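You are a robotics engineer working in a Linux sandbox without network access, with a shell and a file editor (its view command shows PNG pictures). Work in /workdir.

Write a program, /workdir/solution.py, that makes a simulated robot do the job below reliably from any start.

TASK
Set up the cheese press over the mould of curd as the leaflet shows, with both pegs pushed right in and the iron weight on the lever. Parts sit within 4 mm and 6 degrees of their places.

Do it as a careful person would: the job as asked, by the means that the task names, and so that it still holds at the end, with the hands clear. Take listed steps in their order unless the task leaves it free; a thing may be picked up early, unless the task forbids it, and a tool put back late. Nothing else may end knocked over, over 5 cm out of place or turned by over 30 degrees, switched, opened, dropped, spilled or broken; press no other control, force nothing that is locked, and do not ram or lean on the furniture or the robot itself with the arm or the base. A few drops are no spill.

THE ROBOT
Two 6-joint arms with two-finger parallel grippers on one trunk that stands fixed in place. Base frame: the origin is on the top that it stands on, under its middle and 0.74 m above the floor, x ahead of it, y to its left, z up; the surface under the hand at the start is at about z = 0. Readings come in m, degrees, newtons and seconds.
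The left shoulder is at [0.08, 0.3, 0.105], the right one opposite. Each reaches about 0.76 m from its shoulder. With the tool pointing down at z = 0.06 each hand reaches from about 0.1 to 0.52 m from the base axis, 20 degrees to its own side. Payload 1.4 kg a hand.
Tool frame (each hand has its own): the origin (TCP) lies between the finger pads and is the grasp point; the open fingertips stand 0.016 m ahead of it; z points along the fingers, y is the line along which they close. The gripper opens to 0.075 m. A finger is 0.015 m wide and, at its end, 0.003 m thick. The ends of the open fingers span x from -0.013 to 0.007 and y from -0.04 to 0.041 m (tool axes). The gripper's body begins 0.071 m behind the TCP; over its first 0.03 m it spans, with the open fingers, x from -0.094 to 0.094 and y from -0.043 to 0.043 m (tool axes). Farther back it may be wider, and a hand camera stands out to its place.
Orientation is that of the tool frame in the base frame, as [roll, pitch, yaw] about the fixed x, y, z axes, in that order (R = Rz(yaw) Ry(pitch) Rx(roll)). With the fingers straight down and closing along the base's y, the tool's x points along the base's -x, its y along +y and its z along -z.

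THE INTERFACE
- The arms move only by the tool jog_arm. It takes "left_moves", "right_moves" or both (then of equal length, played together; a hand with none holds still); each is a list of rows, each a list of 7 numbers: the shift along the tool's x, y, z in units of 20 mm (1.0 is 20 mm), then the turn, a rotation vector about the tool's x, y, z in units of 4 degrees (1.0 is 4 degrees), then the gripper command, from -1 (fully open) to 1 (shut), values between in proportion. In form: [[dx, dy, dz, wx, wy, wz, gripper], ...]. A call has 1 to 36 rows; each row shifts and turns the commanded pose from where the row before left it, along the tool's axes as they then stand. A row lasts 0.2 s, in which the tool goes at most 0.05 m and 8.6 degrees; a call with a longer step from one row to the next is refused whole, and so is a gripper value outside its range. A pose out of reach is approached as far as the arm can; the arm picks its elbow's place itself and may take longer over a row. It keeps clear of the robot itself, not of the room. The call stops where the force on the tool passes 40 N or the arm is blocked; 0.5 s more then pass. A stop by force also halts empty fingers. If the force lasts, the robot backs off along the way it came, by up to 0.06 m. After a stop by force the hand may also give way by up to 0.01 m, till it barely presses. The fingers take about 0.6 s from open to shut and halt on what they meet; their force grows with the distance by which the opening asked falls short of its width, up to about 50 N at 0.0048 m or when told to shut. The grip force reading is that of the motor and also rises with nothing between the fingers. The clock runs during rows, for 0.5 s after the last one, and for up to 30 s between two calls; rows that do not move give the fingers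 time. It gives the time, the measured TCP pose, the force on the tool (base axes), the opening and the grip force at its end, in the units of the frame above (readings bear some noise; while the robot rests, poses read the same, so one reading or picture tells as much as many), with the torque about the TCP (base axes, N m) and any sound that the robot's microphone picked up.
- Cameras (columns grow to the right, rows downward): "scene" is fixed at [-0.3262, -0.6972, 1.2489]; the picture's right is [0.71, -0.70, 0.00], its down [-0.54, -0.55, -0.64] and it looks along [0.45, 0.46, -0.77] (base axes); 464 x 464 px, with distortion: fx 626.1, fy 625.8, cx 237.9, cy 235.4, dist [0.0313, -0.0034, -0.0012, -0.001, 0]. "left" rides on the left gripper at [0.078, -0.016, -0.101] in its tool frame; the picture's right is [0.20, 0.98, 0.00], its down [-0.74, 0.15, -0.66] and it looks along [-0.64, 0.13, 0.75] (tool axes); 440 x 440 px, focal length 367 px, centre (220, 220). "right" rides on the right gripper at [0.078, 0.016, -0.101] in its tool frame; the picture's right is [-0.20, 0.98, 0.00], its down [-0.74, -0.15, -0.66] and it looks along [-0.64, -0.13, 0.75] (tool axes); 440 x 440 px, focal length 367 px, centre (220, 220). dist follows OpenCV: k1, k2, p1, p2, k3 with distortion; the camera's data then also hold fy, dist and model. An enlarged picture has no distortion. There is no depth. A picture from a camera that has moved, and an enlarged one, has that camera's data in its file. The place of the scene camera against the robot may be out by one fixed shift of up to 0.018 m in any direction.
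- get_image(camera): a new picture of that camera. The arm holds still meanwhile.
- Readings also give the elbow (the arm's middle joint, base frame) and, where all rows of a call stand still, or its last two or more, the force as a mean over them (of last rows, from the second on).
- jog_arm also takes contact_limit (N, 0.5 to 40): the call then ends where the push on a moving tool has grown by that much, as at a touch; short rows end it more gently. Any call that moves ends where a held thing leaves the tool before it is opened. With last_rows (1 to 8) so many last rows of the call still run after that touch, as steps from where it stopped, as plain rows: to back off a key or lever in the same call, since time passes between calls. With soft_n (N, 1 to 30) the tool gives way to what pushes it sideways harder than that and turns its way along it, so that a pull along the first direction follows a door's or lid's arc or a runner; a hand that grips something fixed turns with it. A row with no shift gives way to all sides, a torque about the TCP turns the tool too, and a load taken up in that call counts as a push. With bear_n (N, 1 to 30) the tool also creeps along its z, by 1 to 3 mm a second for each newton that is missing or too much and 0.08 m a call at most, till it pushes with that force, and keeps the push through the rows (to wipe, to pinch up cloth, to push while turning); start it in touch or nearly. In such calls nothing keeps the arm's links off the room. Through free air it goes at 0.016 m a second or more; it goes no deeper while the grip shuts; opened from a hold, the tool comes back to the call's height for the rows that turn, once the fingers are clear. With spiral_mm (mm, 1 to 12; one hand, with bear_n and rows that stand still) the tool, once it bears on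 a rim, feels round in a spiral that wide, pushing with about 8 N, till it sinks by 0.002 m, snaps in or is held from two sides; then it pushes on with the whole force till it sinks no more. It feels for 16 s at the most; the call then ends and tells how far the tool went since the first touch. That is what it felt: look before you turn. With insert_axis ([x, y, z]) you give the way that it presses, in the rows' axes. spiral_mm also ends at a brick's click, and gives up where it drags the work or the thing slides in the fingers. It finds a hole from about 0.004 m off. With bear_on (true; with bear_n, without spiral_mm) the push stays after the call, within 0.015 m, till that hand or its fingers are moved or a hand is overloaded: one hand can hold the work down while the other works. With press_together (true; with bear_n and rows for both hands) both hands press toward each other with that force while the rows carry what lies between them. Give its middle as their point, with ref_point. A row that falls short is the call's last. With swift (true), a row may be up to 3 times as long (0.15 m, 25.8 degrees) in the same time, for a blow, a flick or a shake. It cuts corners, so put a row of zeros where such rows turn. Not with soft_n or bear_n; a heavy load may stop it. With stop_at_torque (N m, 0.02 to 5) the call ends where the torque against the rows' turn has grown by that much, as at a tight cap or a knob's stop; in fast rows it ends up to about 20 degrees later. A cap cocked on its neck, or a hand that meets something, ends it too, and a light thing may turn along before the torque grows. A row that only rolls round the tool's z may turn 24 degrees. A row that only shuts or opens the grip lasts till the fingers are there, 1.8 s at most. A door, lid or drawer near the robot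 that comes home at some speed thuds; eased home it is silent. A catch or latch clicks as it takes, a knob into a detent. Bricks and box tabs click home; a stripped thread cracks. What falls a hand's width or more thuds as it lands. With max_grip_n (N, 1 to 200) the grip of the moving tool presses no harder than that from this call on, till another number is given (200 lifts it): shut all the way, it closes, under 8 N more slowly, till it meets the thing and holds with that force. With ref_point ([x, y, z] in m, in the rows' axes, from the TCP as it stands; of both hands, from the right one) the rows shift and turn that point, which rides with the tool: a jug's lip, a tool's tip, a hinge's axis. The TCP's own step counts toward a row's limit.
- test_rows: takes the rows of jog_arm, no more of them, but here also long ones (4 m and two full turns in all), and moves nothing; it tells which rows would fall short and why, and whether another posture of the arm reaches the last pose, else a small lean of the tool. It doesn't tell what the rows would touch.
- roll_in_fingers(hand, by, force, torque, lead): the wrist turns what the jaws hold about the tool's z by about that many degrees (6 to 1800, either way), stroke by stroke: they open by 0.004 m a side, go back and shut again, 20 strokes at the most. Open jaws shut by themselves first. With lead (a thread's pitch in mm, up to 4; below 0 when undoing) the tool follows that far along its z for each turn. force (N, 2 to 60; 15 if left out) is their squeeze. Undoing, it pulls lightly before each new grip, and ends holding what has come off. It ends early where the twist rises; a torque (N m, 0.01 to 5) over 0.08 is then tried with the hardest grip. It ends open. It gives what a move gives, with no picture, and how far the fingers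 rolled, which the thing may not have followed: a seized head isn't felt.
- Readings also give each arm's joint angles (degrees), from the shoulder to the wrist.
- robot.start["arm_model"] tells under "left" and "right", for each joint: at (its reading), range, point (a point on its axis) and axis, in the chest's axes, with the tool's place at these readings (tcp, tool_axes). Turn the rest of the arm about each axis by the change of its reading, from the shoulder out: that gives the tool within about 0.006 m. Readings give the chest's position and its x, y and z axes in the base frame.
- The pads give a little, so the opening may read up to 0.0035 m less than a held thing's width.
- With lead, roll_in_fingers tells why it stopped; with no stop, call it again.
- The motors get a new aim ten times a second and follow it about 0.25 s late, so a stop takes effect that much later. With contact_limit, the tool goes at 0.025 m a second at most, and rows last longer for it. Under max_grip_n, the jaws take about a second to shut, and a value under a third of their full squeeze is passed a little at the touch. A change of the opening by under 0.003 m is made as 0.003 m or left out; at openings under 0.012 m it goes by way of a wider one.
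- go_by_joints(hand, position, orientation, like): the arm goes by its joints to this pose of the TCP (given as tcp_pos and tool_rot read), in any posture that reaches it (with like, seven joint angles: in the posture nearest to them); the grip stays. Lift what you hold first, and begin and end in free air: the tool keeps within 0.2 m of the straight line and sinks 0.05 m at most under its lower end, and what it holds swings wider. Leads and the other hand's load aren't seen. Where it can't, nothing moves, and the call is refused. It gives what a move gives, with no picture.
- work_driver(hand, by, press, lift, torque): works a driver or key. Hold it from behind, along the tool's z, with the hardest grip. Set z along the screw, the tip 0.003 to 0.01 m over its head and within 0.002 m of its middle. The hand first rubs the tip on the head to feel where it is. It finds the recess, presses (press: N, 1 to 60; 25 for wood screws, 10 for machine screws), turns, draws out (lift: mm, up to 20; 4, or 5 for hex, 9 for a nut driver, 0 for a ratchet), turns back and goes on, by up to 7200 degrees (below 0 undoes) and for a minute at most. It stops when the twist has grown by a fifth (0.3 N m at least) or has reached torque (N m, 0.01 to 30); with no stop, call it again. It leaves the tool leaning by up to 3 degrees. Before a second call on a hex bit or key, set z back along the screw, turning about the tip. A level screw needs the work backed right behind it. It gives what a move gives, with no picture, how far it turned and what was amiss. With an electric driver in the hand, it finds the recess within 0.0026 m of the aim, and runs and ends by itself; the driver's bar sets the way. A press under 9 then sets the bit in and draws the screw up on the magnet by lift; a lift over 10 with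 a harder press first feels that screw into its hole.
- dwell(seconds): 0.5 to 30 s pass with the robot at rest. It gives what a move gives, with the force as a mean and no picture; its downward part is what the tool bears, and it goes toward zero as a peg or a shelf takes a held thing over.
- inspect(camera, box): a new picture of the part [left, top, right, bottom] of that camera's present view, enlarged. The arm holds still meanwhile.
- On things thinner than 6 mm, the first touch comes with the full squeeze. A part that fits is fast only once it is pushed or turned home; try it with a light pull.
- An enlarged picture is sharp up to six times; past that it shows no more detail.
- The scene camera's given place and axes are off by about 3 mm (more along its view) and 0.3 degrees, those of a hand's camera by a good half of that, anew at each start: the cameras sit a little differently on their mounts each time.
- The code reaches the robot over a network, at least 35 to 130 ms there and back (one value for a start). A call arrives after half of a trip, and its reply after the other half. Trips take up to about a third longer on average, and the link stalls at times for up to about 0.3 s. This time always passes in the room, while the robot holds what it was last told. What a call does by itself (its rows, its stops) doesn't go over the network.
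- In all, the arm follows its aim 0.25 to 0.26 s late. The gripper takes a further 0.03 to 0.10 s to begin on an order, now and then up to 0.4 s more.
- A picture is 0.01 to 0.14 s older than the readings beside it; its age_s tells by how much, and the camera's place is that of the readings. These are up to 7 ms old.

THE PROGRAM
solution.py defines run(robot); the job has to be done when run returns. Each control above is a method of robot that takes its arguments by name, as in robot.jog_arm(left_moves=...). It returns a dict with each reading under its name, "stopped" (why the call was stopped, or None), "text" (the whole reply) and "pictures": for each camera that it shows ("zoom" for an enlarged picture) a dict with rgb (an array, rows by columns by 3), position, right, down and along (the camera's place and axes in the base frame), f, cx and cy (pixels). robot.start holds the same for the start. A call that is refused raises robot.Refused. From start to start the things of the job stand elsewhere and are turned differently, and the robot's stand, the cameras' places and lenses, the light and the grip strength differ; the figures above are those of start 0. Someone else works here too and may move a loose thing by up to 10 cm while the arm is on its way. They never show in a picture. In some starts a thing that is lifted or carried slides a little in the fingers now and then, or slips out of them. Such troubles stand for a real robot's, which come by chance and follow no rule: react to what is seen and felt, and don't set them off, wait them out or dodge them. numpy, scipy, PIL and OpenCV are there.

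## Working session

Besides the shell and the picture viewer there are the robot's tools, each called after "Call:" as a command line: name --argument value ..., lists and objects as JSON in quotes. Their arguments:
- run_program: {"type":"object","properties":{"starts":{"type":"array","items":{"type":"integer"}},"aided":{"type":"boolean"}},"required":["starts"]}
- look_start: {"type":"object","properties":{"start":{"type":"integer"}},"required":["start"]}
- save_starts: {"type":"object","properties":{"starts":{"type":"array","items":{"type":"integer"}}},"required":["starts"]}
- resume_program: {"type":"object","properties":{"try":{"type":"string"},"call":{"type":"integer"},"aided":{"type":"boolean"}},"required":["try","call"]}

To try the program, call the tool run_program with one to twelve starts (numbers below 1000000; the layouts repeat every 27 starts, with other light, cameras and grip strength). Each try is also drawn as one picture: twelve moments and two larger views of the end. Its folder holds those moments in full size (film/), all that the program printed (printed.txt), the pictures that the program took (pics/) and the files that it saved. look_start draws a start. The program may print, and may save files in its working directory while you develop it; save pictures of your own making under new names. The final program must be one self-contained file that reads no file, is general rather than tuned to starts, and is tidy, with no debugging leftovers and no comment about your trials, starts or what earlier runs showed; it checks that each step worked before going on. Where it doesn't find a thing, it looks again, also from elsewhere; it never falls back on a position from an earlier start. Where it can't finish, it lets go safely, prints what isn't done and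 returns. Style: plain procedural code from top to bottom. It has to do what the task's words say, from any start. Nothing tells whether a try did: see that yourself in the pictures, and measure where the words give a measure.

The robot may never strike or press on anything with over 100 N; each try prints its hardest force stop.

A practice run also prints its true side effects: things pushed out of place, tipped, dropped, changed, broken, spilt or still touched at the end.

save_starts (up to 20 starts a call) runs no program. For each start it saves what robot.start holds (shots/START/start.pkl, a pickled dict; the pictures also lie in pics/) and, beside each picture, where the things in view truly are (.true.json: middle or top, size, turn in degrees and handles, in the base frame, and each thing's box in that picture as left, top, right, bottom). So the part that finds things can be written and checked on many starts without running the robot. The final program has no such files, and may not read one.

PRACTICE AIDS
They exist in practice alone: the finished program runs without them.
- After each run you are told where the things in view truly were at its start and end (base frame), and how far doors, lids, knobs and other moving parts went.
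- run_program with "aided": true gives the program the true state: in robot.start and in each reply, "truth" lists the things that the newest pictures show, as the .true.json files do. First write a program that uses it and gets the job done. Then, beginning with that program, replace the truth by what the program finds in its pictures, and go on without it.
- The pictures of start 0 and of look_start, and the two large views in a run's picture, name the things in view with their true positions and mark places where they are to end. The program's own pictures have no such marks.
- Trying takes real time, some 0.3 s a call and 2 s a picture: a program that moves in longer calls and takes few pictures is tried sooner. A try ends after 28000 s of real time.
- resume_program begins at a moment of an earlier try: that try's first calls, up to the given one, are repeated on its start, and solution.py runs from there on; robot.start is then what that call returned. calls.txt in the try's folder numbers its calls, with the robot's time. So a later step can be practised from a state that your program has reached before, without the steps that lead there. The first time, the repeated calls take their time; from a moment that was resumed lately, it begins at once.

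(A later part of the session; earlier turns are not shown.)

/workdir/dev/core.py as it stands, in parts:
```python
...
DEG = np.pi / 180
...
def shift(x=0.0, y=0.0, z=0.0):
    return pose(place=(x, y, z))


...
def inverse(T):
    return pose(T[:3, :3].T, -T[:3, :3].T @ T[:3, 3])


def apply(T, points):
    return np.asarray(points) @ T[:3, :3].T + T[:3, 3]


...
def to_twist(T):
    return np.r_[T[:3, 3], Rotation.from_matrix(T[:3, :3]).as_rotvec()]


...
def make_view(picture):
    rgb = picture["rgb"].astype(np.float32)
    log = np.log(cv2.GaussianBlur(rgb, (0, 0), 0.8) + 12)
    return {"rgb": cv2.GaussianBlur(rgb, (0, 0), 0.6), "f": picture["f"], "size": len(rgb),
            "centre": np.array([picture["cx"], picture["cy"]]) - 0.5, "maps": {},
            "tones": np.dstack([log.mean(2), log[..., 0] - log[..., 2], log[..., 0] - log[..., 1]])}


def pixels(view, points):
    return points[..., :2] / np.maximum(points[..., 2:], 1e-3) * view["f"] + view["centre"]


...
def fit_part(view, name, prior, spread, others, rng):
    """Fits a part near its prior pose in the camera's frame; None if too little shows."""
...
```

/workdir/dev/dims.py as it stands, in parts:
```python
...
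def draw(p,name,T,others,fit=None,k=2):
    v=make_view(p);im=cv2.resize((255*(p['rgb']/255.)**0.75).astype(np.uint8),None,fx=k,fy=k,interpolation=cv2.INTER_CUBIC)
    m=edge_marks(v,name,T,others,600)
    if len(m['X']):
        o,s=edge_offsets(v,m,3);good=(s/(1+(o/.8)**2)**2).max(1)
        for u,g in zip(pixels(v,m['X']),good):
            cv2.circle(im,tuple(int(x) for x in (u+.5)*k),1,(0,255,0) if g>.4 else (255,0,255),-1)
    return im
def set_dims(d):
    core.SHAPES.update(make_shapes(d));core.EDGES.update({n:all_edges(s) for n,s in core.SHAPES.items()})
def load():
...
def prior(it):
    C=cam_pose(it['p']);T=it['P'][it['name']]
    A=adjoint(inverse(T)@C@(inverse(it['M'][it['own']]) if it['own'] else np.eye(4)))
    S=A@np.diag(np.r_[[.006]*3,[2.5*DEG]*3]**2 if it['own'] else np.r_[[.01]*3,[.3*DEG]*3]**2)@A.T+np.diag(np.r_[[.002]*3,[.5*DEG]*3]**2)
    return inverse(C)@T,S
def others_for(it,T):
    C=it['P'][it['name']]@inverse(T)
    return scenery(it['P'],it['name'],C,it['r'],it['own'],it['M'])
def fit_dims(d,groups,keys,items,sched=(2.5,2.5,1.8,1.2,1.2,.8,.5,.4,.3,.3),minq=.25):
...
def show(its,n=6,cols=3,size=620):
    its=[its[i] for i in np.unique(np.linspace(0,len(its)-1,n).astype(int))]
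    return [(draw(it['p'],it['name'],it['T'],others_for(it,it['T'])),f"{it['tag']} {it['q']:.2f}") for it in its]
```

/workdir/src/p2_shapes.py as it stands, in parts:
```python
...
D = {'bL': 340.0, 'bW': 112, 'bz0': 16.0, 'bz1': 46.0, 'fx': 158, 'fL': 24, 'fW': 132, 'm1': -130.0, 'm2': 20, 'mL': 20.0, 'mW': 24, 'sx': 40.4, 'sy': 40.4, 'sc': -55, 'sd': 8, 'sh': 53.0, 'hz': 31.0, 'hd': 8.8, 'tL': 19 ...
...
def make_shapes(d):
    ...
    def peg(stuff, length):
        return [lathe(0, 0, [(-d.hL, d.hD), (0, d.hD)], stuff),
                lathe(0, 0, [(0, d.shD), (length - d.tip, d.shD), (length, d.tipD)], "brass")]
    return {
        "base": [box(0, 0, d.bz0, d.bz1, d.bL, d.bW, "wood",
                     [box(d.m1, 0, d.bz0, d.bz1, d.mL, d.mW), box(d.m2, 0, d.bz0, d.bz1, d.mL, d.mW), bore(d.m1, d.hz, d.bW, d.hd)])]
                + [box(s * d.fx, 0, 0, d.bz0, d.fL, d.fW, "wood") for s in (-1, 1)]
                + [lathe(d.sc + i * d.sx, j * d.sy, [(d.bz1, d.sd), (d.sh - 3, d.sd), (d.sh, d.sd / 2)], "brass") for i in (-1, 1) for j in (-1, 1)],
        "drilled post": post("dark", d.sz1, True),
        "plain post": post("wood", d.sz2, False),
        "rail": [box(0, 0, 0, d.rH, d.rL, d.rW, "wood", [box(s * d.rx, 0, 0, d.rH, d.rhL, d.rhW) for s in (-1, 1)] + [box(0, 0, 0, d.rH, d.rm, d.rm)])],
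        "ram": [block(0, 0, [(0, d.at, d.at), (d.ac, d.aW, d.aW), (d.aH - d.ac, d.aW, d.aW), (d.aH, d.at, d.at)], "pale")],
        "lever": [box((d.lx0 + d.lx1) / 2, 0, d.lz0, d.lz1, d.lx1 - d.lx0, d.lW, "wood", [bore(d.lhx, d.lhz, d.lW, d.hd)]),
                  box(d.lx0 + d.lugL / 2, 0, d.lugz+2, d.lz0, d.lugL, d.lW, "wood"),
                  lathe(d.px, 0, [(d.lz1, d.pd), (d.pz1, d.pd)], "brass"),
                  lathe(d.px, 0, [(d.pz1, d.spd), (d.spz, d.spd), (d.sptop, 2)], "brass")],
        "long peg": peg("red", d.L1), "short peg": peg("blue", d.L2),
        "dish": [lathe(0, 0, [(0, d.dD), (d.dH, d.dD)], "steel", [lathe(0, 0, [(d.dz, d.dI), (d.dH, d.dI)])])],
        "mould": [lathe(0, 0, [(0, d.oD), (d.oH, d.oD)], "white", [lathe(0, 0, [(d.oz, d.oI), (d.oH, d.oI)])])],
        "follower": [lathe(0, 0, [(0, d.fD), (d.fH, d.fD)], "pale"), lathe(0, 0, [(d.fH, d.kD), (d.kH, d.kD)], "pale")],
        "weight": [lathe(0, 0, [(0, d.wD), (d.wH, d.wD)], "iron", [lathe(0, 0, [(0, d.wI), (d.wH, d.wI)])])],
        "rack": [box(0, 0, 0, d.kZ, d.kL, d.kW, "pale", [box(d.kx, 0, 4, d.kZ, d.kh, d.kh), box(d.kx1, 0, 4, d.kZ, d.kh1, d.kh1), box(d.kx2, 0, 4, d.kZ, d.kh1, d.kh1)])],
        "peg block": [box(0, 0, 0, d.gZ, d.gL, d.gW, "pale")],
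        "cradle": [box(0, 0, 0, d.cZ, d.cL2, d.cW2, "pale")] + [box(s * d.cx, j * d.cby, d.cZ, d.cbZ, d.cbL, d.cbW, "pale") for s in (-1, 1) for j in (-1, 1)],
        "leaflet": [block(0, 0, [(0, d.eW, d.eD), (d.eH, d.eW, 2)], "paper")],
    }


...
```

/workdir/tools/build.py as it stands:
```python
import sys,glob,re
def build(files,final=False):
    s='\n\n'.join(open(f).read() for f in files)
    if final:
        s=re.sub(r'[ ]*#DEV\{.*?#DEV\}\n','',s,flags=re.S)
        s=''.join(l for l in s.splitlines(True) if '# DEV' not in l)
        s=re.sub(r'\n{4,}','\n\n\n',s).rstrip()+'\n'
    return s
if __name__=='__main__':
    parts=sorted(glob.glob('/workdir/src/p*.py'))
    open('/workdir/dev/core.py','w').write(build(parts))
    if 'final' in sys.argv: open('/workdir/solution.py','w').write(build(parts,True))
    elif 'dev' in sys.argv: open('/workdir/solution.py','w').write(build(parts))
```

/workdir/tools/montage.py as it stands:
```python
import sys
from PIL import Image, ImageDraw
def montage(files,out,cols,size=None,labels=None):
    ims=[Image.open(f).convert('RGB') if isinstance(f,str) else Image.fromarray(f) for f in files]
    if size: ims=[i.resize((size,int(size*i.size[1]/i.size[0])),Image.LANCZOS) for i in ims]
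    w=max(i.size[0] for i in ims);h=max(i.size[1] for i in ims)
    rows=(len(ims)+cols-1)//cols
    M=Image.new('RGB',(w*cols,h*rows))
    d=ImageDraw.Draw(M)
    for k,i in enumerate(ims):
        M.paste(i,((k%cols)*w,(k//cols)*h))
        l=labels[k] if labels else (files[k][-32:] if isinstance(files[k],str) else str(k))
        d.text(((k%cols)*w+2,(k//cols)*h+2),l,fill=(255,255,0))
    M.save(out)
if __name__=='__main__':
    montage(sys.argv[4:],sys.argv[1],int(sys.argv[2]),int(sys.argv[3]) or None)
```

View /workdir/v/a.png

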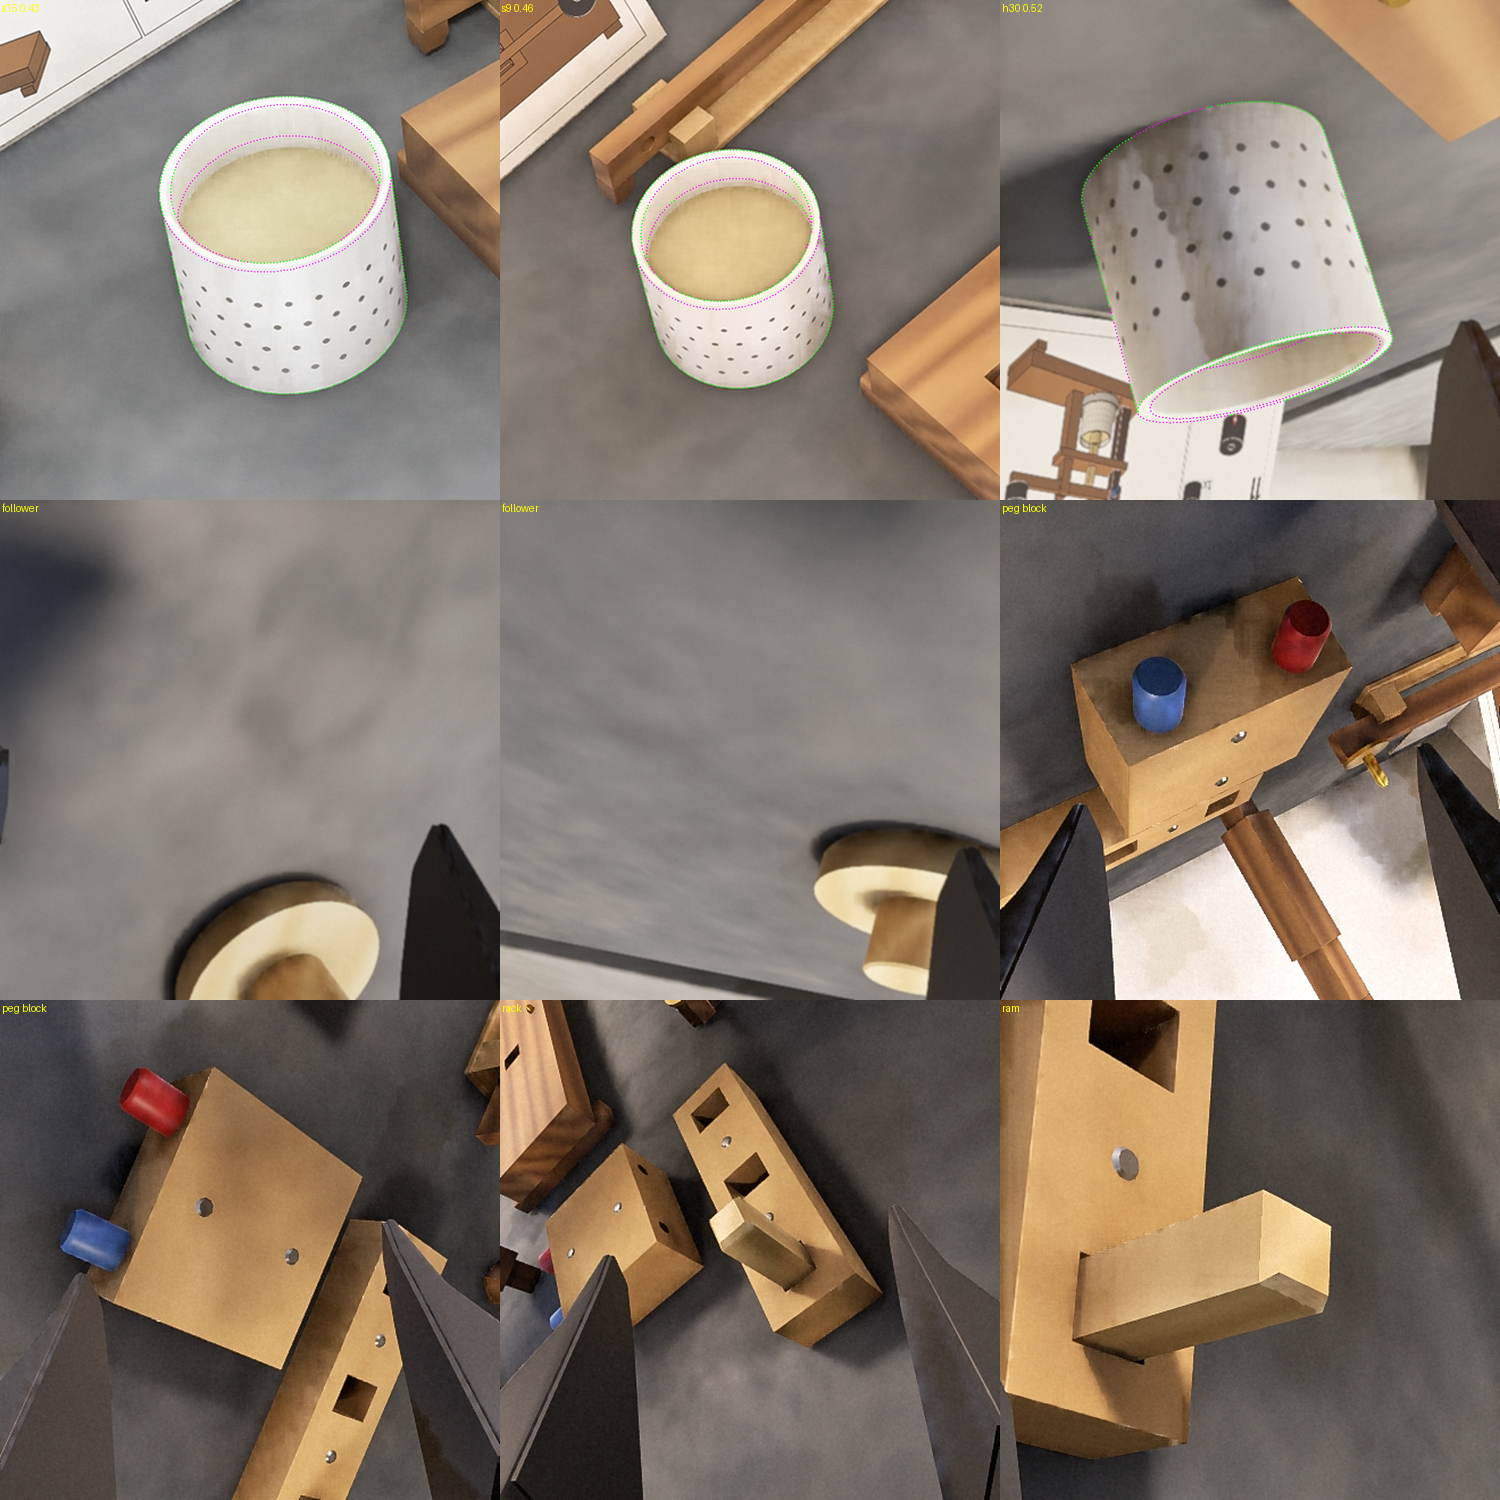

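```bash
cd /workdir; python3 - <<'E'
s=open('src/p2_shapes.py').read()
s=s.replace("(d.aH - d.ac, d.aW, d.aW), (d.aH, d.at, d.at)]","(d.aH, d.aW, d.aW)]")
s=s.replace("[(-d.hL, d.hD), (0, d.hD)]","[(-d.hL, d.hD-2*d.hc), (-d.hL+d.hc2, d.hD), (-d.hc2, d.hD), (0, d.hD-2*d.hc)]")
s=s.replace("D = {","D = {'hc':1.5,'hc2':2.0,'kw1':25,")
s=s.replace("d.kh1, d.kh1","d.kh1, d.kw1")
open('src/p2_shapes.py','w').write(s)
E
python3 tools/build.py; cat > /tmp/b2.py <<'E'
import sys;sys.path.insert(0,'/workdir/dev')
from dims import *
items=load();d=dict(D);ims=[]
d.update(kL=190,kx=70,kx1=0,kx2=-70,cL2=240);core.D.update(d);set_dims(d)
for it in items:
    if it['name']=='rack': it['P']=dict(it['P']);it['P']['rack']=shift(0,.0033,0)@it['P']['rack']
for g,k in ((['rack'],['kL','kW','kZ','kx','kx1','kx2','kh1','kw1','kh']),(['ram'],['aW']),(['long peg','short peg'],['hL','hD','hc','hc2']),(['cradle'],['cL2','cW2','cZ','cx','cbL','cbZ','cby','cbW'])):
    d,its=fit_dims(d,g,k,items,sched=(4,4,2.5,2.5,1.8,1.2,1.2,.8,.5,.4,.3,.3));ims+=show(its,2)
d.update(kD=28,fH=12)
d,its=fit_dims(d,['follower'],['fD','fH','kD','kH'],[i for i in items if not i['own']],sched=(1.5,1.2,1.2,.8,.5,.4,.3,.3));ims+=show(its,2)
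d,its=fit_dims(d,['dish'],['dD','dH','dI','dz'],items,sched=(1.5,1.2,1.2,.8,.5,.4,.3,.3));ims+=show(its,2)
montage([i[0] for i in ims],'v/a.png',4,440,[i[1] for i in ims])
E
python3 /tmp/b2.py
```

```text
['rack'] 6 q 0.81 kL=189.28(0.73) kW=49.74(0.20) kZ=34.35(0.17) kx=69.78(0.33) kx1=-0.00(0.15) kx2=-69.76(0.30) kh1=21.89(0.16) kw1=25.84(0.18) kh=20.21(0.25)
['ram'] 4 q 0.63 aW=17.91(0.13)
['long peg', 'short peg'] 13 q 0.2 hL=21.58(0.50) hD=17.60(0.14) hc=1.86(0.20) hc2=3.38(0.24)
['cradle'] 15 q 0.66 cL2=240.38(0.91) cW2=36.21(0.15) cZ=3.06(0.07) cx=110.15(0.42) cbL=19.94(0.09) cbZ=26.23(0.15) cby=12.61(0.06) cbW=10.93(0.07)
['follower'] 3 q 0.7 fD=74.48(0.33) fH=10.89(0.15) kD=29.95(0.16) kH=33.73(0.27)
['dish'] 6 q 0.62 dD=104.07(0.48) dH=16.02(0.23) dI=96.75(0.44) dz=1.99(0.25)
```

View /workdir/v/a.png

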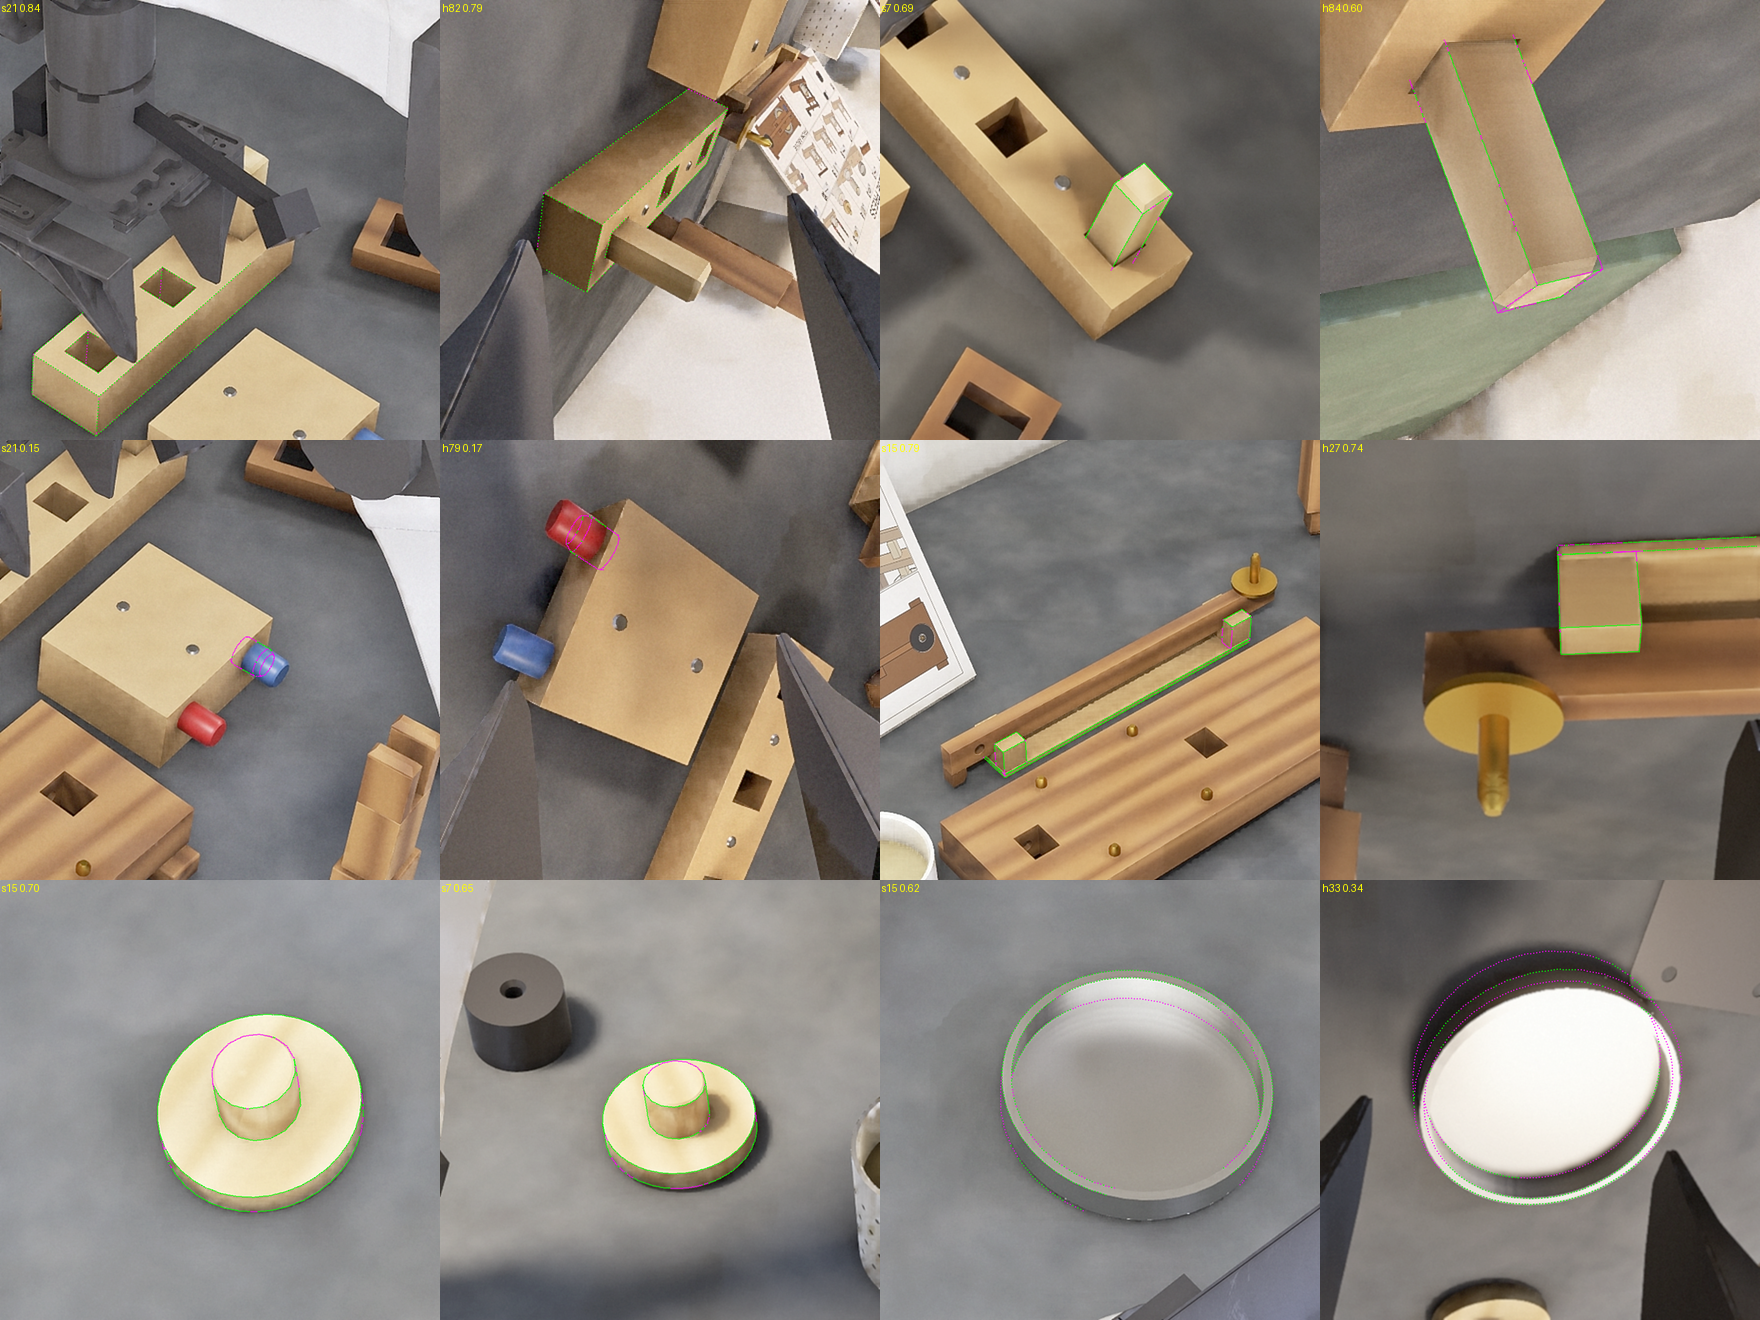

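```bash
cd /workdir; cat > /tmp/b3.py <<'E'
import sys;sys.path.insert(0,'/workdir/dev')
from dims import *
items=load();ims=[];rng=np.random.default_rng(0)
d=dict(D);d.update(kL=190,kW=50,kZ=34.3,kx=70,kx1=0,kx2=-70,kh1=22,kw1=26,cL2=240);set_dims(d)
for it in items:
    if it['name']=='ram':
        p=it['p'];T,S=prior(it);v=make_view(p);f=fit_part(v,'ram',T,S,others_for(it,T),rng)
        if f and f['quality']>.4:
            u=pixels(v,apply(f['pose'],(0,0,.078)));s=v['f']/f['pose'][2,3]*.025
            ims.append((cv2.getRectSubPix(p['rgb'],(int(2*s),int(2*s)),tuple(map(float,u))),it['tag']+str(np.round(f['pose'][:2,0],1))))
ims=ims[:4]
for it in items:
    if it['name']=='peg block' and it['own']:
        p=it['p'];T,S=prior(it);v=make_view(p);f=fit_part(v,'peg block',T,S,others_for(it,T),rng)
        T=f['pose']@inverse(it['P']['peg block'])@it['P']['long peg'];it2=dict(it,name='long peg')
        g=fit_part(v,'long peg',T,np.diag(np.r_[[.002]*3,[2*DEG]*3]**2),others_for(it2,T),rng)
        print(f['quality'],g['quality'],to_twist(inverse(T)@g['pose'])*1000)
        ims.append((draw(p,'long peg',g['pose'],others_for(it2,T)),it['tag']))
montage([i[0] for i in ims],'v/a.png',4,420,[i[1] for i in ims])
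E
python3 /tmp/b3.py
```

```text
0.786028301988844 0.6426110165462013 [-0.32  1.82 -1.1  -4.18 39.45  4.83]
0.4375418316471245 0.6928763943249893 [ 0.7   0.33  1.78 17.04 17.14 -1.51]
0.805234314860113 0.8058082350037935 [ 0.47  0.3  -0.33  5.08 -7.82 -0.2 ]
0.8314900633215668 0.7640229815855039 [ 0.09  0.42 -0.06  6.72  4.24 -5.48]
```

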